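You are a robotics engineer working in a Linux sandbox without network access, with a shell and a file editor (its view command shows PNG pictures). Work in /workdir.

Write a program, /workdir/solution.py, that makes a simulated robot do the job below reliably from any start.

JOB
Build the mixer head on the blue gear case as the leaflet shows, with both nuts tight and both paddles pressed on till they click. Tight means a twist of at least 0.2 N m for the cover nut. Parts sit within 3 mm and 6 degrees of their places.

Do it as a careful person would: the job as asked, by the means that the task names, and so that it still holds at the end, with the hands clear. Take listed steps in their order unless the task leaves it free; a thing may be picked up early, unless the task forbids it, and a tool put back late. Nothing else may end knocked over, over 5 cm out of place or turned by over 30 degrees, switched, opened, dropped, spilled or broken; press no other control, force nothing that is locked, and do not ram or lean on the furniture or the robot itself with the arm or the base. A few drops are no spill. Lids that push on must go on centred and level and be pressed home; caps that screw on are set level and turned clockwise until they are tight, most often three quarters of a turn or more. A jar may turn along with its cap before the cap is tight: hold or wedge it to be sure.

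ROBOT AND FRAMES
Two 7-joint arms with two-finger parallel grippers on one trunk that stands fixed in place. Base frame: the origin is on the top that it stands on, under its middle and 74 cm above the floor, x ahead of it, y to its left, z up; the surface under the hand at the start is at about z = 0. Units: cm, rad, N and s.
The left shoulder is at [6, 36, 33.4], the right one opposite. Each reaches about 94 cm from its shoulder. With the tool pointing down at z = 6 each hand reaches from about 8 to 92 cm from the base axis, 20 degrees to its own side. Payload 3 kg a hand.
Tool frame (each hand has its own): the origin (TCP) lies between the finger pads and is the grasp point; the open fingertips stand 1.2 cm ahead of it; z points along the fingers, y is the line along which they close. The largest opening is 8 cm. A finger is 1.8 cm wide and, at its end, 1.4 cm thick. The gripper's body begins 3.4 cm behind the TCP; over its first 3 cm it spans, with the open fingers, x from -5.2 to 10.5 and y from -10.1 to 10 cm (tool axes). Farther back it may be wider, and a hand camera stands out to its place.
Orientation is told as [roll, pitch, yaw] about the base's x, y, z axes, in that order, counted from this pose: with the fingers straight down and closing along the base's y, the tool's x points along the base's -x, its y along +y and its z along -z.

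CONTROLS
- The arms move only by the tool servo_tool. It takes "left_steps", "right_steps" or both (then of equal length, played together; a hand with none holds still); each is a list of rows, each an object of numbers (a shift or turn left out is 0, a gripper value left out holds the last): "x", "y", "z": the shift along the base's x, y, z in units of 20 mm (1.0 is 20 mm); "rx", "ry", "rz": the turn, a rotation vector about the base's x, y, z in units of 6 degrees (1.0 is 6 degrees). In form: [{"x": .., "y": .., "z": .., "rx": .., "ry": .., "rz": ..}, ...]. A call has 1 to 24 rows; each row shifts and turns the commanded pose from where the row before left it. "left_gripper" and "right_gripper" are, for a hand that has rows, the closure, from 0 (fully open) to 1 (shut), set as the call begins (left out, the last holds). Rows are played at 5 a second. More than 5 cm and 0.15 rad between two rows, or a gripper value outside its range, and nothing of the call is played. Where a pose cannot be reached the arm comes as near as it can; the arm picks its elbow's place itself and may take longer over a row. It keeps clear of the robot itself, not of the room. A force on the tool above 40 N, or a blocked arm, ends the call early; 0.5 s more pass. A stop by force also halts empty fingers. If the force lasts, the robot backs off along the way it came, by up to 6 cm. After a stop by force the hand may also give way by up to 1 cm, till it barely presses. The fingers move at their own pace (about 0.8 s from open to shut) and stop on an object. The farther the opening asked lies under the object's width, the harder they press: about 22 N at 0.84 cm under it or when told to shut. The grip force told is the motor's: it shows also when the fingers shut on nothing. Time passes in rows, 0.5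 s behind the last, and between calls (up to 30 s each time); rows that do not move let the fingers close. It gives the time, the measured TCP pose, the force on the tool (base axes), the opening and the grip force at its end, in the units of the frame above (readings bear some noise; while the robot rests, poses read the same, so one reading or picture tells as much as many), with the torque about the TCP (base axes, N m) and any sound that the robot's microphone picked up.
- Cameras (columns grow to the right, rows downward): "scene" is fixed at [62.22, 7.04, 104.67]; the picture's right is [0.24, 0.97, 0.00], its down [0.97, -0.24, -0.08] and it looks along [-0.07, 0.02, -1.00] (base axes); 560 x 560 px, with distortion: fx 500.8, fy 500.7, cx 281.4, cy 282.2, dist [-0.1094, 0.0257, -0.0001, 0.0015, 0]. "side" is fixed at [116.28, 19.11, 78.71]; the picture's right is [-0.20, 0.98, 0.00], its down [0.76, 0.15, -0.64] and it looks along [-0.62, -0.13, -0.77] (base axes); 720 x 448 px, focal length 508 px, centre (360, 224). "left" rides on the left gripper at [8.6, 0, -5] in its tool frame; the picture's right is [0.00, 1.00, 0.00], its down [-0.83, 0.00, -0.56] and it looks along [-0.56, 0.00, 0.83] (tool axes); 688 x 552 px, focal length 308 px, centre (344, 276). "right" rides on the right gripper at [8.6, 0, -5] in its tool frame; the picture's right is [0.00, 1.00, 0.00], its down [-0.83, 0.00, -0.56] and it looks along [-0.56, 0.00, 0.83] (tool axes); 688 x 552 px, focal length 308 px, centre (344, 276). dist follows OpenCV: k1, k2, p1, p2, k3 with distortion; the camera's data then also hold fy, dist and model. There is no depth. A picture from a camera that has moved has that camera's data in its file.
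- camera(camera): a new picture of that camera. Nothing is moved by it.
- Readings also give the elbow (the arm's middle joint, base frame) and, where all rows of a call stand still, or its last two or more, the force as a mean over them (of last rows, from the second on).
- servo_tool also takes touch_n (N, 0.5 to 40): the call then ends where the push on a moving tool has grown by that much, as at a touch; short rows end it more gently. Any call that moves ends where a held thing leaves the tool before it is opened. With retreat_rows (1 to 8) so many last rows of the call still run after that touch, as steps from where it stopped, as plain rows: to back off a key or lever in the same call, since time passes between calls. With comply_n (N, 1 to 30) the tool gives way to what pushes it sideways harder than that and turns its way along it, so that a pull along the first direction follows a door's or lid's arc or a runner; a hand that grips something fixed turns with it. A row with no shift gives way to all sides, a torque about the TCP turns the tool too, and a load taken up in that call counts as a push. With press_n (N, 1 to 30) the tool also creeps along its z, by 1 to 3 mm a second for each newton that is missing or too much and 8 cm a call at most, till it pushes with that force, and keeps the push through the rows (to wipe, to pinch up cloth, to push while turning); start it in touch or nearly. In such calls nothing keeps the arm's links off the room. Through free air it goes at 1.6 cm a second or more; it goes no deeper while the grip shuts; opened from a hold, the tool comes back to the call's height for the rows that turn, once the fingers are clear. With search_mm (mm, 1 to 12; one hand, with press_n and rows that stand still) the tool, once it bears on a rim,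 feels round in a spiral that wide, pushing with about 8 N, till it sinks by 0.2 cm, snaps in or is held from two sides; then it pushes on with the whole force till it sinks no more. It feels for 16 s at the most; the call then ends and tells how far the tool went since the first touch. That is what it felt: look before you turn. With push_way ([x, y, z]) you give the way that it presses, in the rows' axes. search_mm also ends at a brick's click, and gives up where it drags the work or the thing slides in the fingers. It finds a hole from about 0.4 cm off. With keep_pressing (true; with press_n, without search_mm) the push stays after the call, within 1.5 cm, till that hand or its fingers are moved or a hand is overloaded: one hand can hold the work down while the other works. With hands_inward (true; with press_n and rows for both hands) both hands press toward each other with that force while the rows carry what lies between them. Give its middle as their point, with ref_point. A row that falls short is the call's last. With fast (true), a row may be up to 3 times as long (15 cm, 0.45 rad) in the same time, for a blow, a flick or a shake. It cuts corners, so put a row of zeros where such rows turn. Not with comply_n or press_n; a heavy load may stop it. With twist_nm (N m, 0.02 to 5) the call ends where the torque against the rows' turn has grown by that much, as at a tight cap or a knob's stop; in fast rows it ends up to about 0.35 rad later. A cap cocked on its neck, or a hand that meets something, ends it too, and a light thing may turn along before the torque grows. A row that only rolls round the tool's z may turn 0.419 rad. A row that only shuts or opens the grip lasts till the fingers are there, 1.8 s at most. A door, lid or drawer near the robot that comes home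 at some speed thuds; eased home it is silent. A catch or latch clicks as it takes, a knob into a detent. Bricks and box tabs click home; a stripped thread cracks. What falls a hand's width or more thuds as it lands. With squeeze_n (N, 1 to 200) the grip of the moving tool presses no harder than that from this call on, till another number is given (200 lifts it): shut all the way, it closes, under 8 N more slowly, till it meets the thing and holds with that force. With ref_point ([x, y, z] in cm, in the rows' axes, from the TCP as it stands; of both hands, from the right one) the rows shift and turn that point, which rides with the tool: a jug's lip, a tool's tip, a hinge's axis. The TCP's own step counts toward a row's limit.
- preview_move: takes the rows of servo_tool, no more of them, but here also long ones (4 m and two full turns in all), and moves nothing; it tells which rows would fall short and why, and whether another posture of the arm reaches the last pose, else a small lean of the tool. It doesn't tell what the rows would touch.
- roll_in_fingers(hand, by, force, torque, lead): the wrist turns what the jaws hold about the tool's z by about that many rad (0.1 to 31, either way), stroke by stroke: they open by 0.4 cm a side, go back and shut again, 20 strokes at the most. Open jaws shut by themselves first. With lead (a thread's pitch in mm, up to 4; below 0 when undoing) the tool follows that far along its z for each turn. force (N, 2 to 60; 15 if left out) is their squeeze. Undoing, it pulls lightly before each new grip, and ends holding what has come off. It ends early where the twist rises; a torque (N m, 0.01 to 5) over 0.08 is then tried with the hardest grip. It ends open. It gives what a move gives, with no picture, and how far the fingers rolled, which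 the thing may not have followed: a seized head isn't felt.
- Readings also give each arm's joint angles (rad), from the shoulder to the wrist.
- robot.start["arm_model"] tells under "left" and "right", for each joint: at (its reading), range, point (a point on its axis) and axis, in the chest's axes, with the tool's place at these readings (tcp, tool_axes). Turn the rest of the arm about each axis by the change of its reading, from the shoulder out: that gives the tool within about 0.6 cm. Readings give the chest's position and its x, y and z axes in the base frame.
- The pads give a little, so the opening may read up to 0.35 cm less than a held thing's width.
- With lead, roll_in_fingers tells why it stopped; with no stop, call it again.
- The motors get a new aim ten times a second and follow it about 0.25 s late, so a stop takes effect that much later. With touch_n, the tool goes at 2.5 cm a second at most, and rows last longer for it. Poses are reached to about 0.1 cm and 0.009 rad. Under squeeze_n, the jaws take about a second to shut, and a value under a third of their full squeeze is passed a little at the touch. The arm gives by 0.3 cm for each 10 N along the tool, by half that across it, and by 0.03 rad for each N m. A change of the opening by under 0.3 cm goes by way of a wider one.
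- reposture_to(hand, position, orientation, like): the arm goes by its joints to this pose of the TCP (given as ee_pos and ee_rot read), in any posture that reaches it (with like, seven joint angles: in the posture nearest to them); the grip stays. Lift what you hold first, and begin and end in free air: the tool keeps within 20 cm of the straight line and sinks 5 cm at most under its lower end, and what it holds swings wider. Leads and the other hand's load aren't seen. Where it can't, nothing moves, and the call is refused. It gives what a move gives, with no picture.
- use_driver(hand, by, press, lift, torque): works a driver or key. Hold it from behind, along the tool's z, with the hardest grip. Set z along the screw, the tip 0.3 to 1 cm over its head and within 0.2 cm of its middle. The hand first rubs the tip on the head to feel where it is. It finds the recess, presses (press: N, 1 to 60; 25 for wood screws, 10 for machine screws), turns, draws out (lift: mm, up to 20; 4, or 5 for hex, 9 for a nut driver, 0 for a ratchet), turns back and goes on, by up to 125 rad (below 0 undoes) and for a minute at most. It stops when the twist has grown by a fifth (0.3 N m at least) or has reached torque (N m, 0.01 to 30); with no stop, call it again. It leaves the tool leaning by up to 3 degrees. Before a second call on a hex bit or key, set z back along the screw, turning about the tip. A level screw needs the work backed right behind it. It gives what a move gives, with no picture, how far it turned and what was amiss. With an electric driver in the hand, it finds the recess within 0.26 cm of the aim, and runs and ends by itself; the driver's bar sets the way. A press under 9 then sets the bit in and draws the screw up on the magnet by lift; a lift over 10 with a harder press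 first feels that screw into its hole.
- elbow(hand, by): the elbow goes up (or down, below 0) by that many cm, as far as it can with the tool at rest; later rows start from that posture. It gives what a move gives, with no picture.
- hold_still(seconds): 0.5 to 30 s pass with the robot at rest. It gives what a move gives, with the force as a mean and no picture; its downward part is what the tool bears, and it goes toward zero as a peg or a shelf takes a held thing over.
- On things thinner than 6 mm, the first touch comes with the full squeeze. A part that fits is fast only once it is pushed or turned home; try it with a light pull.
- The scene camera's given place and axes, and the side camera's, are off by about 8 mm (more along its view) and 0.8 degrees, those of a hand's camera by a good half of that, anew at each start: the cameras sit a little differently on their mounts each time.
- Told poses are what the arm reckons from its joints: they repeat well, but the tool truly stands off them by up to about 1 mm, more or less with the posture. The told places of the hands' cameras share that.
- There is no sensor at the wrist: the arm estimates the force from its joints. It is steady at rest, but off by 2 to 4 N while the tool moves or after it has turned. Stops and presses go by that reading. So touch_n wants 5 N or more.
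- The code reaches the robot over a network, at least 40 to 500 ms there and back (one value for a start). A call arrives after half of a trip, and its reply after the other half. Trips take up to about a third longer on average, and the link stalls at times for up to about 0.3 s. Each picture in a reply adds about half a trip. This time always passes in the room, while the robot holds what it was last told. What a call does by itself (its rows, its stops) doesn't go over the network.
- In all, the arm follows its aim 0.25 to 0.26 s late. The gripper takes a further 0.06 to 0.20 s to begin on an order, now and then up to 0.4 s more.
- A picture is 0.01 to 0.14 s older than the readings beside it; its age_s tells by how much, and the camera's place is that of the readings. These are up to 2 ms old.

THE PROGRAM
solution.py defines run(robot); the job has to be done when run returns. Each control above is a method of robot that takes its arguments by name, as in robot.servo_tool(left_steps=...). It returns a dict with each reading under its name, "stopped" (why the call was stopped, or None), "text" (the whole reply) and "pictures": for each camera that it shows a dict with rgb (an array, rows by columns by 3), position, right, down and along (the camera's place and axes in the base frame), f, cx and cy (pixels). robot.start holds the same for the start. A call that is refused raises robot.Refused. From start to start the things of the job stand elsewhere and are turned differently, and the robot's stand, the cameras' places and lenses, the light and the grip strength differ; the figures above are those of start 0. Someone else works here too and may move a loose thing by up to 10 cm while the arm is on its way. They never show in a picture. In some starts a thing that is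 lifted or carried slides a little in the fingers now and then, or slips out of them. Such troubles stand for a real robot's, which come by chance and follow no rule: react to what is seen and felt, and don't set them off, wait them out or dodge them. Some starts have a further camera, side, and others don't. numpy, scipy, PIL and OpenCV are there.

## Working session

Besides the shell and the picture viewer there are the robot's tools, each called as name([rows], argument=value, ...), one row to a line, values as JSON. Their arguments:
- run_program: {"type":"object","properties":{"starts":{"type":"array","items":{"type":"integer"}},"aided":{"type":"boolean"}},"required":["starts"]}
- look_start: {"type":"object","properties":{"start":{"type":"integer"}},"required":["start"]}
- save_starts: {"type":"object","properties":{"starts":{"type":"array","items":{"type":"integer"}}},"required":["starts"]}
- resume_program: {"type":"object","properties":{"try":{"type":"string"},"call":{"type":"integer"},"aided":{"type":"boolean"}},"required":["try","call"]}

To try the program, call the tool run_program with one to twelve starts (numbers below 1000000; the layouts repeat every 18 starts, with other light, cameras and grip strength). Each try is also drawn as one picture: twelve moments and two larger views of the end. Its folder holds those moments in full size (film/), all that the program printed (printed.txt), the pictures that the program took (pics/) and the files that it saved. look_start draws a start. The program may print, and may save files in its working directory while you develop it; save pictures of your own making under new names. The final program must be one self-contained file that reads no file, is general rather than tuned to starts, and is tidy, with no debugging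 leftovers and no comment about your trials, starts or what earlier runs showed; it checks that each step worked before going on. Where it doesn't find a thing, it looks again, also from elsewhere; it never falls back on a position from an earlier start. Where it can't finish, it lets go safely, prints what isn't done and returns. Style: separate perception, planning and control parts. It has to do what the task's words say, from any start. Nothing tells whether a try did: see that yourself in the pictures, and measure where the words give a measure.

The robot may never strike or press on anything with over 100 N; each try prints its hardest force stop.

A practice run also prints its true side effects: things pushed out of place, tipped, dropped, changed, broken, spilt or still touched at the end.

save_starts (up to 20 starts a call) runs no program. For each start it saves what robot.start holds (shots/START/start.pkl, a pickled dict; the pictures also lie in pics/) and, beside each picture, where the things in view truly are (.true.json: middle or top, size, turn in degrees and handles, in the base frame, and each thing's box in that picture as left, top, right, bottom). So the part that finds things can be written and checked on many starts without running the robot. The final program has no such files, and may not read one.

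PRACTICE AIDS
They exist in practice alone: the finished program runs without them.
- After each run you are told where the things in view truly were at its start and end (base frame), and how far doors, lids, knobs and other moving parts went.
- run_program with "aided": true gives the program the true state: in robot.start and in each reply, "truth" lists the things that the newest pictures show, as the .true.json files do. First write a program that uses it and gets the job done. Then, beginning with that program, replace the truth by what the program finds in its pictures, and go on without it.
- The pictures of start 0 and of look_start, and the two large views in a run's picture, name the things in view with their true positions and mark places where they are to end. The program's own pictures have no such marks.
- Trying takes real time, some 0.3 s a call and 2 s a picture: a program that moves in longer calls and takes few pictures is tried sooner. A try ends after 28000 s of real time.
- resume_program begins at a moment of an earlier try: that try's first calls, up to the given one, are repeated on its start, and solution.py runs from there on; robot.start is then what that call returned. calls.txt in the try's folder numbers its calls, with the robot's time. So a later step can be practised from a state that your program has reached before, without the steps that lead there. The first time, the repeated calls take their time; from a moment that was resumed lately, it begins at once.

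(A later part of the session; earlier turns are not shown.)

```bash
cd /workdir && cat src/40_finder.py src/45_track.py src/50_chain.py
```

```text
def colours_at(points, views, screens=()):
    """The hues and the lightness that the pictures show at the points."""
    samples = [np.zeros((1, 3))]
    for view in views:
        index = view.index(view.project(points[view.sees(points, screens)]))
        samples.append(np.column_stack([view.hues[index], view.lightness[index]]))
    return np.vstack(samples)


def colour_match(kind, colours):
    """From 0 to 1, how well each colour suits the kind, be it paled by glare or deepened by shade."""
    hues, lightness, expected = colours[..., :2], colours[..., 2], np.array(kind.hues)
    strength = np.clip(hues @ expected / (expected @ expected), 0.45, 1.6)
    off_hue = np.maximum(0, norm(hues - strength[..., None] * expected) - 0.08) / 0.15
    return 1 / (1 + off_hue ** 2 + (lightness - np.clip(lightness, *kind.lightness)) ** 2)


def likeness(kind, pose, views, screens=()):
    """From 0 to 1, how well edges and colour bear out a part of that kind at that pose."""
    colour = np.median(colours_at(apply(pose, kind.shape.flesh), views, screens), 0)
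    return support(kind.shape, pose, views, screens) * colour_match(kind, colour)


def best_views(views, point, screens, count=3):
    """Close views of the point from different sides."""
    around = point + grid((-1.5, 1.5), (-1.5, 1.5), (1, 3))
    merits = np.array([view.sees(around, screens).mean() ** 3 / norm(view.eye - point) for view in views])
    sights, chosen = unit([view.eye - point for view in views]), []
    while len(chosen) < count and merits.max() > 0.002:
        chosen.append(views[merits.argmax()])
        merits *= np.minimum(1, norm(sights - sights[merits.argmax()]) / 0.6) ** 0.5
    return chosen


def levels_near(point, things):
    """The heights of the surfaces round a point, on which something could lie."""
    probes = point * (1, 1, 0) + grid((-1.2, 0, 1.2), (-1.2, 0, 1.2), np.arange(0.05, 9, 0.1))
    solid = np.any([thing.distance(probes) < 0 for thing in things], 0)
    tops, counts = np.unique(np.max(((probes[:, 2] + 0.05) * solid).reshape(9, -1), 1), return_counts=True)
    return tops[counts >= min(3, counts.max())]


class Finder:
    """Finds parts within an area, in pictures of the hand cameras."""
    CELL = 0.25
    SURE, LIKELY = 0.48, 0.38

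    def __init__(self, views, area, known):
        self.views, self.known = views, list(known)
        self.corner = area.min(0) * (1, 1, 0) - (8, 8, 0)
        self.size = np.ceil(np.ptp(area, axis=0)[:2] + 16).astype(int)
        cells = self.cells(self.CELL, 0)
        self.inside = cKDTree(area[:, :2]).query(cells[..., :2], distance_upper_bound=3)[0] < 3
        self.inside &= np.all([thing.distance(cells + 2 * Z) > 0 for thing in known if thing.berth], 0)
        self.map = np.max([self.edge_map(height + 0.4) for height in np.unique(area[:, 2])], 0)

    def cells(self, width, height):
        xs, ys = (np.arange(width / 2, length, width) for length in self.size)
        return self.corner + grid(xs, ys, [height]).reshape(len(xs), len(ys), 3)

    def edge_map(self, height):
        """For each cell of the level plane at that height, how far the pictures agree that there are edges."""
        fine, coarse = self.cells(self.CELL, height), self.cells(1, height).reshape(-1, 3)
        sums, weights = np.zeros((2, *fine.shape[:2]))
        for view in self.views:
            distances = norm(coarse - view.eye)
            weight = (view.sees(coarse, self.known) * (distances < 48) / distances ** 2).reshape(self.size)
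            if weight.any():
                weight = cv2.resize(weight, fine.shape[1::-1], interpolation=cv2.INTER_NEAREST)
                edges = cv2.dilate(view.busy, np.ones((3, 3)))[view.index(view.project(fine))]
                sums += weight * np.log(cv2.GaussianBlur(edges, (0, 0), 1.2) + 0.03)
                weights += weight
        return (np.exp(sums / (weights + 1e-12)) * (weights > 0)).astype(np.float32)

    def drawing(self, shape, pose, corner, size, width):
        """The shape's edges from above, as an image like the map."""
        image = np.zeros(size, np.float32)
        points = apply(pose, shape.visible_edges(apply(inverse(pose), pose[:3, 3] + (1, 1, 500)), self.CELL)[0])
        for cell in ((points - corner) / self.CELL).astype(int):
            cv2.circle(image, cell[1::-1].tolist(), round(width / 2 / self.CELL), 1, -1)
        return image

    def peaks(self, image, least):
        """The points at which the image is highest, and their cells, best first."""
        tops = (image >= cv2.dilate(image, np.ones((7, 7)))) & (image > least) & self.inside
        cells = np.argwhere(tops)[np.argsort(-image[tops])]
        return [(self.corner + np.append((cell + 0.5) * self.CELL, 0), tuple(cell)) for cell in cells]

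    def fit(self, kind, poses, radius, views):
        """The likeness of the best fit near these poses, and the part there."""
        pose, score = best_match(kind.shape, poses, radius, 0.25, views, self.known)
        if score < 0.5:
            return 0.0, None
        loose = 0.3 if tilt_of(pose) > 0.1 else 0.02
        doubts = [0.3, 0.3, 0.05 + loose, loose / 4, loose / 4, 0.15 if kind.period or loose > 0.1 else 0]
        pose = refine(kind.shape, pose, views, doubts, (4, 3, 2, 1.5), self.known)
        part = Part(kind.shape, pose, kind=kind)
        return (0.0, None) if self.clashes(part) else (likeness(kind, pose, views, self.known), part)

    def find_large(self, kind):
        yaws, side = np.arange(0, kind.period + 0.01, 0.12), int(2 * kind.shape.span / self.CELL) // 2 * 2 + 9
        patterns = [self.drawing(kind.shape, upright(0, 0, 0, yaw), -side * self.CELL / 2, (side, side), 0.5) for yaw in yaws]
        matches = np.array([cv2.filter2D(self.map, -1, (p - p.mean() / 2) / p.sum()) for p in patterns])
        fits = [(0.0, None)]
        for point, cell in self.peaks(matches.max(0), 0.2)[:6]:
            yaw, views = yaws[matches[(..., *cell)].argmax()], best_views(self.views, point, self.known)
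            poses = [upright(*point[:2], level, yaw + turn) for turn in ((-0.1, 0, 0.1) if kind.period else (0,))
                     for level in levels_near(point, self.known)]
            fits.append(self.fit(kind, poses, 0.75, views))
        return max(fits, key=lambda fit: fit[0])

    def fit_small(self, kinds, point, tumbled):
        levels = levels_near(point, self.known)
        views, fits = best_views(self.views, point + levels.max() * Z, self.known), [(0.0, None)]
        colours = colours_at(point + grid(*[np.linspace(-1.2, 1.2, 7)] * 2, levels + 0.6), views, self.known)
        for kind in [kind for kind in dict.fromkeys(kinds) if np.mean(colour_match(kind, colours) > 0.8) > 0.06]:
            for tilt in kind.tumbles if tumbled else (0,):
                lying = 0 < tilt < np.pi
                yaws = np.arange(0, TURN if lying else kind.period - 0.01 if kind.period else 0.01,
                                 0.2 if lying or kind.period > 1 else 0.1)
                poses = [resting(kind.shape, point + level * Z, tilt, yaw) for yaw in yaws for level in levels]
                fits.append(self.fit(kind, poses, 1 + kind.shape.span * (0.4 if lying else 0.2), views))
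        return max(fits, key=lambda fit: fit[0])

    def clashes(self, part):
        flesh = apply(part.pose, part.shape.flesh)
        return any(np.mean(thing.distance(flesh) < 0.1) > 0.25 for thing in self.known)

    def spots(self):
        """Places with edges, those first that no known thing accounts for."""
        explained = np.max([self.drawing(thing.shape, thing.pose, self.corner, self.map.shape, 1.5) for thing in self.known], 0)
        unexplained = cv2.GaussianBlur(self.map * (1 - 0.6 * explained), (0, 0), 0.75 / self.CELL)
        return [point for point, _ in self.peaks(unexplained, 0.22)[:60]]

    def find(self, kinds):
        """As many parts of these kinds as there are to be seen. A kind is listed once for each part that is sought."""
        wanted, found, doubtful = list(kinds), [], []

        def offer(score, part, least):
            if part is not None and part.kind in wanted and not self.clashes(part):
                if score < least:
                    doubtful.append((score, part))
                    return
                part.pose = settled(part, self.known)
                wanted.remove(part.kind)
                found.append(part)
                self.known.append(part)

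        for kind in [kind for kind in wanted if kind.shape.span > 6]:
            offer(*self.find_large(kind), self.LIKELY)
        spots = self.spots()
        for batch, tumbled in itertools.product((spots[:len(kinds) + 3], spots[len(kinds) + 3:]), (False, True)):
            for point in batch:
                small = [kind for kind in wanted if kind.shape.span < 6]
                taken = any(thing.shape.span < 6 and norm((thing.middle - point)[:2]) < 1.7 for thing in self.known)
                if small and not taken:
                    offer(*self.fit_small(small, point, tumbled), self.SURE)
        for score, part in sorted(doubtful, key=lambda fit: -fit[0]):
            offer(score, part, self.LIKELY)
        return found


def locate(part, views, screens, radius):
    """The pose of a part that rests about where it was last seen, and its likeness there."""
    kind, lying = part.kind, np.sin(tilt_of(part.pose)) > 0.15
    turns = (0, -0.1, 0.1, -0.2, 0.2) if kind.period or lying else (0,)
    poses = [moved(part.pose, turn=turn * Z, about=part.middle) for turn in turns]
    pose, _ = best_match(part.shape, poses, radius, max(0.08, radius / 10), views, screens)
    loose = 0.1 * (lying and len(views) > 1)
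    doubts = [0.3, 0.3, loose, loose / 3, loose / 3, 0.15 * (len(turns) > 1)]
    pose = refine(part.shape, pose, views, doubts, (4, 3, 2, 1.5, 1.5), screens)
    return pose, likeness(kind, pose, views, screens)


def settled(part, things):
    """The pose of a part that was seen about upright, set level on the surface under it."""
    levels = levels_near(part.middle, things)
    level = levels[np.abs(levels - part.pose[2, 3]).argmin()]
    if tilt_of(part.pose) > 0.06 or abs(level - part.pose[2, 3]) > 0.4:
        return part.pose
    return resting(part.shape, np.append(part.middle[:2], level), 0, yaw_of(part.pose))


def pose_in_hand(load, view, has_slid):
    """The pose of a held part in the tool frame, and how well the picture bears it out."""
    spin = 0.08 * bool(load.kind.period)
    doubts = [0.3, 0.1, 0.3, 0.02, 0.15, spin] if has_slid else [0.1, 0.1, 0.002, 0.002, 0.002, spin]
    pose = view.tool @ load.pose
    if has_slid:
        poses = [view.tool @ make_pose(axes=rotation(turn * Y)) @ load.pose for turn in np.arange(-0.4, 0.41, 0.05)]
        shifts = grid(np.arange(-0.9, 0.91, 0.06), [0], np.arange(-0.6, 1.3, 0.06)) @ view.tool[:3, :3].T
        scores = search(load.shape, poses, shifts, [view], 0.05)
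        best, shift = np.unravel_index(scores.argmax(), scores.shape)
        pose = moved(poses[best], shifts[shift])
    pose = refine(load.shape, pose, [view], doubts, frame=view.tool)
    return inverse(view.tool) @ pose, support(load.shape, pose, [view])


def on_seat(kind, seat, views, screens):
    """The pose of a part that has been put on its seat, however far down it got, and its likeness there."""
    turns = (0, -0.1, 0.1, -0.2, 0.2) if kind.period else (0,)
    poses = [seat @ upright(0, 0, 0, turn) for turn in turns]
    shifts = grid([0], [0], np.arange(0, kind.entry + 0.2, 0.06))
    scores = search(kind.shape, poses, shifts, views, 0.05, screens)
    best, shift = np.unravel_index(scores.argmax(), scores.shape)
    doubts = [0.015, 0.015, 0.2, 0.01, 0.01, 0.1 * bool(kind.period)]
    pose = refine(kind.shape, moved(poses[best], shifts[shift]), views, doubts, (3, 2, 1.5, 1.5), screens)
    return pose, likeness(kind, pose, views, screens)


# ======================================================================================================================
# Planning
# ======================================================================================================================

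TOOL_DOWN = np.diag([-1.0, 1.0, -1.0])


def tool_pose(place):
    """The tool's pose at a place (x, y, z, lean about x, lean about y, yaw)."""
    place = np.asarray(place, float)
    return make_pose(place[..., :3], rotation(place[..., 3:] * (1, 1, 0)) @ rotation(place[..., 3:] * Z) @ TOOL_DOWN)


class Chain:
    """The kinematics of one arm. Every method takes a stack of postures or poses."""

    def __init__(self, model, chest):
        self.rest, self.limits = np.array(model["at"]), np.array(model["range"]).T
        self.points = apply(chest, model["point"])
        self.axes = unit(model["axis"]) @ chest[:3, :3].T
        self.tool = chest @ make_pose(model["tcp"], Rotation.from_matrix(np.array(model["tool_axes"]).T).as_matrix())
        self.crosses = np.array([np.cross(np.eye(3), axis) for axis in self.axes])
        self.shoulder = self.points[0]
        self.side = np.sign(self.shoulder[1])
        to_middle = (self.limits[:, 6].mean() - self.rest[6]) * np.sign(self.axes[6, 2])
        self.middle_yaw = yaw_of(self.tool[:3, :3] @ TOOL_DOWN) - self.bearing(self.tool[:3, 3]) + to_middle
        self.links, self.balls = self.fill_links()

    def fill_links(self):
        """Balls that fill the upper arm, elbow, forearm and wrist at rest, and the joint that carries each."""
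        shoulder, _, top, elbow, wrist, _, _ = self.points
        back = self.axes[4] * np.sign(self.axes[4] @ (elbow - wrist))
        inward = -self.side * self.axes[5]
        filling = [(2, shoulder + t * unit(top - shoulder), 6.5) for t in (22, 28)]
        filling += [(2, elbow + t * self.axes[3], 6.5) for t in (-6, 0, 6)]
        filling += [(4, wrist + t * back + s * inward, radius) for t, s, radius in (
            (34, 0, 6.2), (28, 0, 6.2), (22, 1, 6), (16, 6, 4.5), (11, 8.5, 4), (6, 8.5, 4.6),
            (0, 8, 5.5), (0, 4, 5.5), (0, -0.5, 5.5))]
        return np.array([f[0] for f in filling]), np.array([[*f[1], f[2]] for f in filling])

    def bearing(self, points):
        return np.arctan2(points[..., 1] - self.shoulder[1], points[..., 0] - self.shoulder[0])

    def place_of(self, poses):
        """Undoes tool_pose, with the yaw counted as the last joint has to turn."""
        axes = poses[..., :3, :3] @ TOOL_DOWN
        lean = unit(np.cross(Z, axes[..., 2])) * np.arccos(np.clip(axes[..., 2:, 2], -1, 1))
        level = rotation(-lean) @ axes
        middle = self.bearing(poses[..., :3, 3]) + self.middle_yaw
        lean[..., 2] = middle + wrap(np.arctan2(level[..., 1, 0], level[..., 0, 0]) - middle)
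        return np.concatenate([poses[..., :3, 3], lean], -1)

    def motions(self, postures):
        """How each link has moved from rest."""
        angles = (postures - self.rest)[..., None, None]
        turns = np.eye(3) + np.sin(angles) * self.crosses + (1 - np.cos(angles)) * (self.crosses @ self.crosses)
        motions = make_pose(self.points - (turns @ self.points[..., None])[..., 0], turns)
        for joint in range(1, 7):
            motions[..., joint, :, :] = motions[..., joint - 1, :, :] @ motions[..., joint, :, :]
        return motions

    def link_centres(self, postures):
        motions = self.motions(postures)[..., self.links, :3, :]
        return (motions[..., :3] @ self.balls[:, :3, None])[..., 0] + motions[..., 3]

    def step(self, postures, goals):
        """The postures that bring the tool nearer to the goals with the least change, and how far off it was."""
        motions = self.motions(postures)
        tools = motions[:, -1] @ self.tool
        axes = (motions[..., :3, :3] @ self.axes[..., None])[..., 0]
        points = (motions[..., :3, :3] @ self.points[..., None])[..., 0] + motions[..., :3, 3]
        slopes = np.concatenate([np.cross(axes, tools[:, None, :3, 3] - points), 30 * axes], -1)
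        errors = np.hstack([goals[:, :3, 3] - tools[:, :3, 3],
                            30 * rotation_vector(goals[:, :3, :3] @ tools[:, :3, :3].transpose(0, 2, 1))])
        change = (slopes @ np.linalg.solve(slopes.transpose(0, 2, 1) @ slopes + np.eye(6), errors[..., None]))[..., 0]
        return np.clip(postures + change, self.limits[0] + 0.03, self.limits[1] - 0.03), norm(errors)

    def follow(self, postures, paths):
        """The postures along each path of tool poses, and whether the arm keeps to it."""
        postures = np.broadcast_to(postures, (len(paths), 7))
        passed, kept = [], np.ones(len(paths), bool)
        for goals in paths.transpose(1, 0, 2, 3):
            for _ in range(4):
                postures, off = self.step(postures, goals)
            kept &= off < 0.1
            passed.append(postures)
        return np.stack(passed, 1), kept
```

```bash
cd /workdir && cat src/55_routes.py src/60_grasps.py src/70_control.py
```

```text
AMPLE_ROOM = 3.0
ARM_BERTH = 1.0


def room_for(centres, radii, things):
    """How far each ball stays from the table and the things, as far as that matters."""
    radii = np.broadcast_to(radii, centres.shape[:-1])
    room = np.minimum(centres[..., 2] - radii, AMPLE_ROOM)
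    squares = np.einsum("...i,...i", centres, centres)
    for thing in things:
        middle, span = thing.middle, thing.shape.span + thing.berth + AMPLE_ROOM
        near = squares - 2 * centres @ middle + middle @ middle < (span + radii) ** 2
        if near.any():
            room[near] = np.minimum(room[near], thing.distance(centres[near]) - radii[near] - thing.berth)
    return room


def room_for_balls(poses, filling, things):
    return room_for(apply(poses, filling[:, :3]), filling[:, 3], things)


def hand_balls(opening, load=None):
    """Balls that fill the hand and what it holds."""
    held = [] if load is None else [np.insert(apply(load.pose, load.shape.skin), 3, 0.05, 1)]
    return np.vstack([finger_balls(opening), HAND_BALLS, *held])


def effort(steps):
    """A length for steps between places that counts turning too."""
    return norm(steps * (1, 1, 1, 20, 20, 12))


def resampled(corners, count):
    lengths = np.concatenate([[0], np.cumsum(effort(np.diff(corners, axis=0)) + 1e-9)])
    return np.column_stack([np.interp(np.linspace(0, lengths[-1], count), lengths, column) for column in corners.T])


def usual_postures(chain, places):
    """The postures at these places with the elbow up, and whether the arm reaches them."""
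    bearings = chain.bearing(places)
    starts = np.zeros((len(places), 6))
    starts[:, :3] = chain.shoulder + 50 * heading(bearings) - 8 * Z
    starts[:, 5] = bearings + chain.middle_yaw
    guesses = np.tile([0, 0, 0, 2.3, 0, 0.85, chain.limits[:, 6].mean()], (len(places), 1))
    guesses[:, 0] = bearings * np.sign(chain.axes[0, 2])
    postures, reached = chain.follow(guesses, tool_pose(np.linspace(starts, places, 8, axis=1)))
    return postures[:, -1], reached


def awkwardness(chain, places, filling, things):
    """A cost for how cramped and strained hand and arm are at each place; infinite where they can't be there."""
    room, small = room_for_balls(tool_pose(places), filling, things), filling[:, 3] < 1
    cramp = np.maximum(0, np.where(small, 1.5, 2.5) - room) ** 2
    costs = np.where(np.all(room > np.minimum(0.2 * filling[:, 3], 0.4), 1),
                     3 * cramp[:, small].mean(1) + cramp[:, ~small].max(1), np.inf)
    free = np.isfinite(costs)
    if free.any():
        postures, reached = usual_postures(chain, places[free])
        for_arm = room_for(chain.link_centres(postures), chain.balls[:, 3] + ARM_BERTH, things).min(1)
        leeway = np.minimum(postures - chain.limits[0], chain.limits[1] - postures) / (1, 1, 1, 0.5, 1, 1, 2)
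        strain = np.sum(np.maximum(0, 0.3 - leeway) ** 2, 1) * 60 + np.maximum(0, 1.1 - postures[:, 3]) ** 2 * 25
        costs[free] += np.where(reached & (for_arm > 0), strain + np.maximum(0, 1.5 - for_arm) ** 2, np.inf)
    return costs


def plain_routes(start, goal):
    """Routes by two corners: straight, level before they climb, or up, across and down."""
    routes = [[start, start, goal, goal]]
    for height in (0, 4, 7, 9.5, 12, 15, 20, 26, 33, 42):
        routes.append([start, *[np.r_[end[:2], max(end[2], height), end[3:]] for end in (start, goal)], goal])
    for before in (9, 12, 16, 22, 30):
        share = max(0, 1 - before / max(norm(goal[:2] - start[:2]), 1))
        middle = start[:2] + share * (goal[:2] - start[:2])
        routes.append([start, np.r_[middle, start[2], goal[3:]], np.r_[middle, goal[2:]], goal])
    return np.array(routes)


def roundabout_routes(start, goal, dice, count=120):
    shares = np.sort(dice.choice([0, 0, 0.3, 0.7, 1, 1], (count, 2, 2)), 1).repeat(3, 2)
    corners = start + shares * (goal - start)
    corners[..., :2] += dice.normal(0, 1, (count, 2, 2)) * dice.choice([0, 6, 14], (count, 2, 1))
    corners[..., 2] += dice.exponential(8, (count, 2))
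    return np.array([[start, *pair, goal] for pair in corners])


def find_routes(chain, posture, start, goal, filling, things, onward=()):
    """Yields the clear routes to a place from which the arm can go on through the `onward` ones, short and low first."""
    dice = np.random.default_rng(0)
    at_ends = room_for_balls(tool_pose([start, goal]), filling, things).min(0)
    for attempt in range(4):
        routes = roundabout_routes(start, goal, dice) if attempt else plain_routes(start, goal)
        paths = np.array([resampled(route, 60) for route in routes])
        room = room_for_balls(tool_pose(paths), filling, things)
        clear = np.all(room > np.minimum(at_ends - 0.1, 0.9), (1, 2))
        if not clear.any():
            continue
        routes, paths, room = routes[clear], paths[clear], room[clear]
        tail = np.tile(resampled(np.array([goal, goal, *onward]), 6), (len(paths), 1, 1))
        postures, kept = chain.follow(posture, tool_pose(np.concatenate([paths, tail], 1)))
        for_arm = room_for(chain.link_centres(postures), chain.balls[:, 3] + ARM_BERTH, things)
        kept &= np.all(for_arm > np.minimum(for_arm[:, :1] - 0.1, 0), (1, 2))
        costs = effort(np.diff(routes, axis=1)).sum(1) + 3 * paths[..., 2].mean(1) - 2 * room.min(2).mean(1)
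        yield from routes[kept][np.argsort(costs[kept])][:3]


def viewing_place(point, distance, yaw, angle=0.45):
    """The place of the upright tool whose camera has the point that far off, at that angle from straight down."""
    sight = CAMERA + distance * np.array([-np.sin(angle), 0, np.cos(angle)])
    return np.r_[point - rotation(yaw * Z) @ TOOL_DOWN @ sight, 0, 0, yaw]


def in_good_view(pose, points, things):
    """Which points the camera sees well with the tool at that pose."""
    x, y, z = (apply(inverse(pose), points) - CAMERA).T
    seen = (x < 0.03 * z) & (x > -1.05 * z) & (np.abs(y) < 0.85 * np.hypot(x, z)) & (x * x + y * y + z * z < 42 ** 2)
    for thing in things:
        seen[seen] = ~thing.hides(points[seen], apply(pose, CAMERA))
    return seen


def plan_survey(chain, start, points, wanted, things, most):
    """Places from which to see each of the points as often as wanted."""
    places = grid(np.arange(5, 90, 9), np.arange(-54, 55, 9), (20, 28), [0], [0], (-2.3, -0.8, 0.8, 2.3))
    places = places[cKDTree(points[:, :2]).query(places[:, :2])[0] < 12]
    places[:, 5] += chain.bearing(places) + chain.middle_yaw
    places = places[awkwardness(chain, places, hand_balls(FULL_OPENING), things) < 0.3]
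    seen = np.array([in_good_view(pose, points, things) for pose in tool_pose(places)]).reshape(-1, len(points))
    wanted, chosen, ordered = wanted.copy(), [], [start]
    while len(places) and len(chosen) < most:
        gains = seen @ np.maximum(wanted, 0)
        for place in chosen:
            gains[norm(apply(tool_pose(places), [CAMERA])[:, 0] - apply(tool_pose(place), CAMERA)) < 10] = 0
        if gains.max() < 0.015 * len(points):
            break
        chosen.append(places[gains.argmax()])
        wanted -= seen[gains.argmax()]
    while chosen:
        ordered.append(chosen.pop(effort(np.array(chosen) - ordered[-1]).argmin()))
    return ordered[1:]


PLAY = 1.2              # how much wider than the part the fingers open to take it
RELEASE_PLAY = 0.6      # and to let it go
TIP_HEIGHT = 0.17       # the least height of the fingertips over the table
LEANS = np.radians(np.arange(-55, 56, 5))


@dataclass
class Grasp:
    """A grip on a part, with the tool at a yaw and leaning about its closing line."""
    grip: Grip
    yaw: float
    lean: float
    play: float = PLAY
    cost: float = 0.0

    @property
    def opening(self):
        return self.grip.width + self.play

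    def pose_on(self, part):
        """The tool's pose, with the middle of the pads on the part and the fingertips clear of the table."""
        axis, closing = part.pose[:3, 2], heading(self.yaw + TURN / 4)
        axes = rotation(self.lean * closing) @ rotation(self.yaw * Z) @ TOOL_DOWN
        pad = grid((-FINGER_HALF_WIDTH, FINGER_HALF_WIDTH), [0], (-0.9, 0.7)) @ axes.T
        middle = part.pose[:3, 3] + (self.grip.tip - (pad @ axis).min()) * axis + self.grip.offset * closing
        floor = apply(part.pose, part.shape.skin)[:, 2].min()
        middle[2] = max(middle[2], max(floor, 0) + TIP_HEIGHT - pad[:, 2].min())
        return make_pose(middle - (FINGER_TIP - 0.7) * axes[:, 2], axes)


def stands(part):
    return tilt_of(part.pose) < 0.15


def grasp_yaws(part, grip):
    """The tool's yaws at which the fingers close level and square to the part's axis."""
    if grip.spins:
        lines = heading(np.array(grip.spins) + TURN / 4) @ part.pose[:3, :3].T
    elif np.sin(tilt_of(part.pose)) > 0.15:
        lines = np.outer((1, -1), unit(np.cross(part.pose[:3, 2], Z)))
    else:
        return np.arange(0, TURN, TURN / 32)
    return [np.arctan2(y, x) - TURN / 4 for x, y, z in lines if abs(z) < 0.3]


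def stand_off(part, pose):
    """How far the tool has to rise from a grasp for the fingertips to be over the part."""
    return apply(part.pose, part.shape.skin)[:, 2].max() + 1.3 - apply(pose, finger_balls(0)[:, :3])[:, 2].min()


def raised(places, height):
    return places + np.multiply.outer(height, np.eye(6)[2])


def possible_grasps(chain, part, things, leans):
    """The grasps that the arm can come down to, each with its cost."""
    found = []
    for rank, grip in enumerate(part.kind.grips):
        grasps = [Grasp(grip, yaw, lean) for yaw in grasp_yaws(part, grip) for lean in leans]
        for play in (PLAY, RELEASE_PLAY):
            if not grasps:
                break
            poses = np.array([grasp.pose_on(part) for grasp in grasps])
            places, filling = chain.place_of(poses), hand_balls(grip.width + play)
            rises = np.array([stand_off(part, pose) for pose in poses])
            costs = awkwardness(chain, places, filling, things)
            costs[np.min(part.distance(apply(poses, filling[:, :3])) - filling[:, 3], 1) < 0.05] = np.inf
            for share in (0.5, 1):
                left = np.isfinite(costs)
                costs[left] = np.maximum(costs[left], awkwardness(chain, raised(places, share * rises)[left], filling, things))
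            found += [replace(grasp, play=play, cost=cost + 5 * grasp.lean ** 2 + rank + 3 * (PLAY - play))
                      for grasp, cost in zip(grasps, costs) if np.isfinite(cost)]
            grasps = [grasp for grasp, cost in zip(grasps, costs) if np.isinf(cost)]
    return found


def turned(pose, step):
    return np.array([pose @ upright(0, 0, 0, yaw) for yaw in np.arange(0, TURN - 0.01, step)])


def seat_choices(chain, kind, grip, held, seat, things):
    """The turns of a seat that suit the part, and what it costs to bring it to each, as it is held in the tool."""
    poses = turned(seat, kind.period or TURN / 32)
    places, filling = chain.place_of(poses @ inverse(held)), hand_balls(grip.width + RELEASE_PLAY)
    return poses, np.max([awkwardness(chain, raised(places, kind.short + rise), filling, things) for rise in (0.15, 1.5)], 0)


def spot_choices(chain, kind, grip, held, tilt, middle, things):
    """Poses on the free table round a point, and what it costs to set the part down at each, as it is held."""
    spots = middle + grid(*[np.arange(-32, 33, 4)] * 2, [0])
    spots = spots[(norm(spots - middle) < 33) & (np.abs(spots[:, 1] - middle[1]) < 21) & (spots[:, 0] > 18)]
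    free = np.min([thing.distance(spots + Z) - 2 * thing.berth for thing in things], 0) - kind.shape.span
    spots, free = spots[free > 1.5], free[free > 1.5]
    closing = held[1, :3]
    roll = np.arctan2(closing[1], closing[0]) if tilt else 0
    stances = [resting(kind.shape, np.zeros(3), tilt, yaw) @ upright(0, 0, 0, side - roll)
               for yaw in np.arange(0, TURN, TURN / 12) for side in ((0, np.pi) if tilt else (0,))]
    stances = [stance for stance in stances if (stance @ inverse(held))[2, 2] < -0.15]
    if not stances or not len(spots):
        return np.zeros((1, 4, 4)), np.full(1, np.inf)
    poses = np.concatenate([make_pose(spots) @ stance for stance in stances])
    costs = awkwardness(chain, raised(chain.place_of(poses @ inverse(held)), 0.1), hand_balls(grip.width + PLAY), things)
    return poses, costs + np.tile(np.maximum(0, 5 - free) ** 2 / 3 + norm(spots - (48, middle[1], 0)) / 15, len(stances))


# ======================================================================================================================
# Control
# ======================================================================================================================

class Setback(Exception):
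    """A step didn't work out. It may if it is tried anew."""


class NoWay(Setback):
    """The arm found no route and has stayed in free air."""


class Link:
    """The robot, with its newest readings."""

    def __init__(self, robot):
        self.robot = robot
        self.readings = dict(robot.start)

    def call(self, control, **arguments):
        try:
            reply = getattr(self.robot, control)(**arguments)
        except self.robot.Refused as refusal:
            raise Setback(f"{control} was refused: {refusal}") from refusal
        self.readings.update(reply)
        return reply

    def view(self, camera):
        return View(self.call("camera", camera=camera)["pictures"][camera])


class Arm:
    """One arm with its gripper and camera. `aim` is the pose that the rows sent so far have commanded."""
    MOST_ROWS = 24

    def __init__(self, link, name):
        self.link, self.name = link, name
        chest = make_pose(link.readings["chest position"], np.transpose(link.readings["chest axes"]))
        self.chain = Chain(link.readings["arm_model"][name], chest)
        self.aim = self.pose
        self.mount = make_pose()
        self.load = None

    def read(self, name):
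        return np.array(self.link.readings[f"{self.name}_{name}"], float)

    @property
    def pose(self):
        return make_pose(self.read("ee_pos"), Rotation.from_euler("xyz", self.read("ee_rot")).as_matrix() @ TOOL_DOWN)

    @property
    def place(self):
        return self.chain.place_of(self.aim)

    @property
    def opening(self):
        return float(self.read("gripper_width"))

    def look(self):
        view = self.link.view(self.name)
        view.pose, view.tool = view.told @ self.mount, self.pose
        view.screens = [Thing(fingers(round(self.opening, 1)), self.pose)]
        return view

    def rows(self, poses):
        steps = [np.concatenate(difference(a, b)) for a, b in zip([self.aim, *poses], poses)]
        units = np.repeat([2, np.radians(6)], 3)
        return {f"{self.name}_steps": [dict(zip(("x", "y", "z", "rx", "ry", "rz"), (s / units).tolist())) for s in steps]}

    def play(self, poses, opening=None, **options):
        """Goes through the poses, one a row. Gives the last reply."""
        if opening is not None:
            options[f"{self.name}_gripper"] = float(np.clip(1 - opening / FULL_OPENING, 0, 1))
        for batch in np.array_split(np.array(poses), -(-len(poses) // self.MOST_ROWS)):
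            reply = self.link.call("servo_tool", **self.rows(batch), **options)
            way, off = difference(self.aim, batch[-1]), difference(batch[-1], self.pose)
            self.aim = batch[-1]
            if reply["stopped"]:
                self.aim = moved(self.aim, *[unit(w) * (unit(w) @ o) * (norm(w) > 0.02) for w, o in zip(way, off)])
            if norm(difference(self.aim, self.pose)[0]) > 0.6:
                self.aim = self.pose
                reply["stopped"] = reply["stopped"] or "the arm fell short"
            if reply["stopped"]:
                break
        return reply

    def eased(self, corners, stride, turn=0.14):
        """Poses along the legs between places, with a soft start and stop on each."""
        poses = []
        for a, b in zip(corners, corners[1:]):
            strides = max(norm(b[:3] - a[:3]) / stride, (norm(b[3:5] - a[3:5]) + abs(b[5] - a[5])) / turn)
            if strides > 1e-6:
                paces = np.r_[0.3, 0.7, np.ones(int(strides) - 1), 0.7, 0.3] if strides > 1 else np.ones(2)
                poses.extend(tool_pose(a + np.outer(np.cumsum(paces) / paces.sum(), b - a)))
        return poses or [self.aim]

    def follow(self, corners, stride=4.5, **options):
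        """Goes through free air by way of these places."""
        reply = self.play(self.eased([self.place, *corners], stride), **options)
        if reply["stopped"]:
            self.aim = self.pose
            raise Setback(f"the {self.name} arm was stopped: {reply['stopped']}")
        self.aim = moved(self.aim, *[0.25 * off for off in difference(self.aim, self.pose)])

    def go(self, pose, **options):
        self.follow([self.chain.place_of(pose)], **options)

    def in_reach(self, corners):
        """Asks the robot itself whether it can go by way of these places."""
        legs = zip([self.place, *corners], corners)
        places = np.vstack([np.linspace(a, b, min(5, int(effort(b - a) / 12) + 2))[1:] for a, b in legs])
        return "fall short" not in self.link.call("preview_move", **self.rows(tool_pose(places)))["text"]

    def reposture(self):
        """Brings the elbow back to its usual place."""
        postures, _ = usual_postures(self.chain, self.place[None])
        self.link.call("reposture_to", hand=self.name, position=self.read("ee_pos").tolist(),
                       orientation=self.read("ee_rot").tolist(), like=postures[0].tolist())
        self.aim = self.pose

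    def route_to(self, goal, things, opening, onward=()):
        filling = hand_balls(self.opening, self.load)
        if opening is not None:
            filling = np.vstack([filling, finger_balls(opening)])
        routes = find_routes(self.chain, self.read("joint angles"), self.place, goal, filling, things, onward)
        return next((route[1:] for route in routes if self.in_reach([*route[1:], *onward])), None)

    def travel(self, goal, things, onward=(), opening=None):
        """Goes round the things to a place, in a posture from which it can go on through the `onward` places."""
        stride = 4.5 if self.load is None else 3.0
        route = self.route_to(goal, things, opening, onward)
        if route is None:
            bearing = (self.chain.bearing(self.place) + self.chain.bearing(goal)) / 2
            open_air = np.r_[self.chain.shoulder + 50 * heading(np.clip(bearing, -0.8, 0.8)) + 6 * Z, 0, 0,
                             bearing + self.chain.middle_yaw]
            detour = self.route_to(open_air, things, None)
            if detour is not None:
                self.follow(detour, stride)
                self.reposture()
                route = self.route_to(goal, things, opening, onward)
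        if route is None:
            raise NoWay(f"the {self.name} arm finds no way to {np.round(goal[:3])}")
        self.follow(route, stride, opening=opening)

    def set_fingers(self, opening):
        self.play([self.aim], opening)
        for _ in range(3):
            before = self.opening
            if abs(before - opening) < 0.15 or self.read("grip_force") > 10:
                break
            self.play([self.aim] * 2)
            if abs(self.opening - before) < 0.03:
                break

    def feel(self, shift, force, stride=0.25):
        """Moves till the push has grown by `force`, or by the whole shift. Gives the reply."""
        count = int(norm(shift) / stride) + 1
        return self.play([moved(self.aim, shift * (i + 1) / count) for i in range(count)], touch_n=force)

    def wriggle(self, radius, twist, depth):
        """Bears down and circles ever wider, twisting to and fro, to let a part find its way in."""
        centre = self.aim
        about = centre[:3, 3] if self.load is None else (centre @ self.load.pose)[:3, 3]
        circling = [moved(centre, radius * min(1, 0.3 + i / 12) * heading(i * TURN / 8) - depth * Z,
                          twist * np.sin(i * TURN / 5) * Z, about) for i in range(17)]
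        return self.play([moved(centre, -depth * Z), *circling, moved(centre, -depth * Z)])
```

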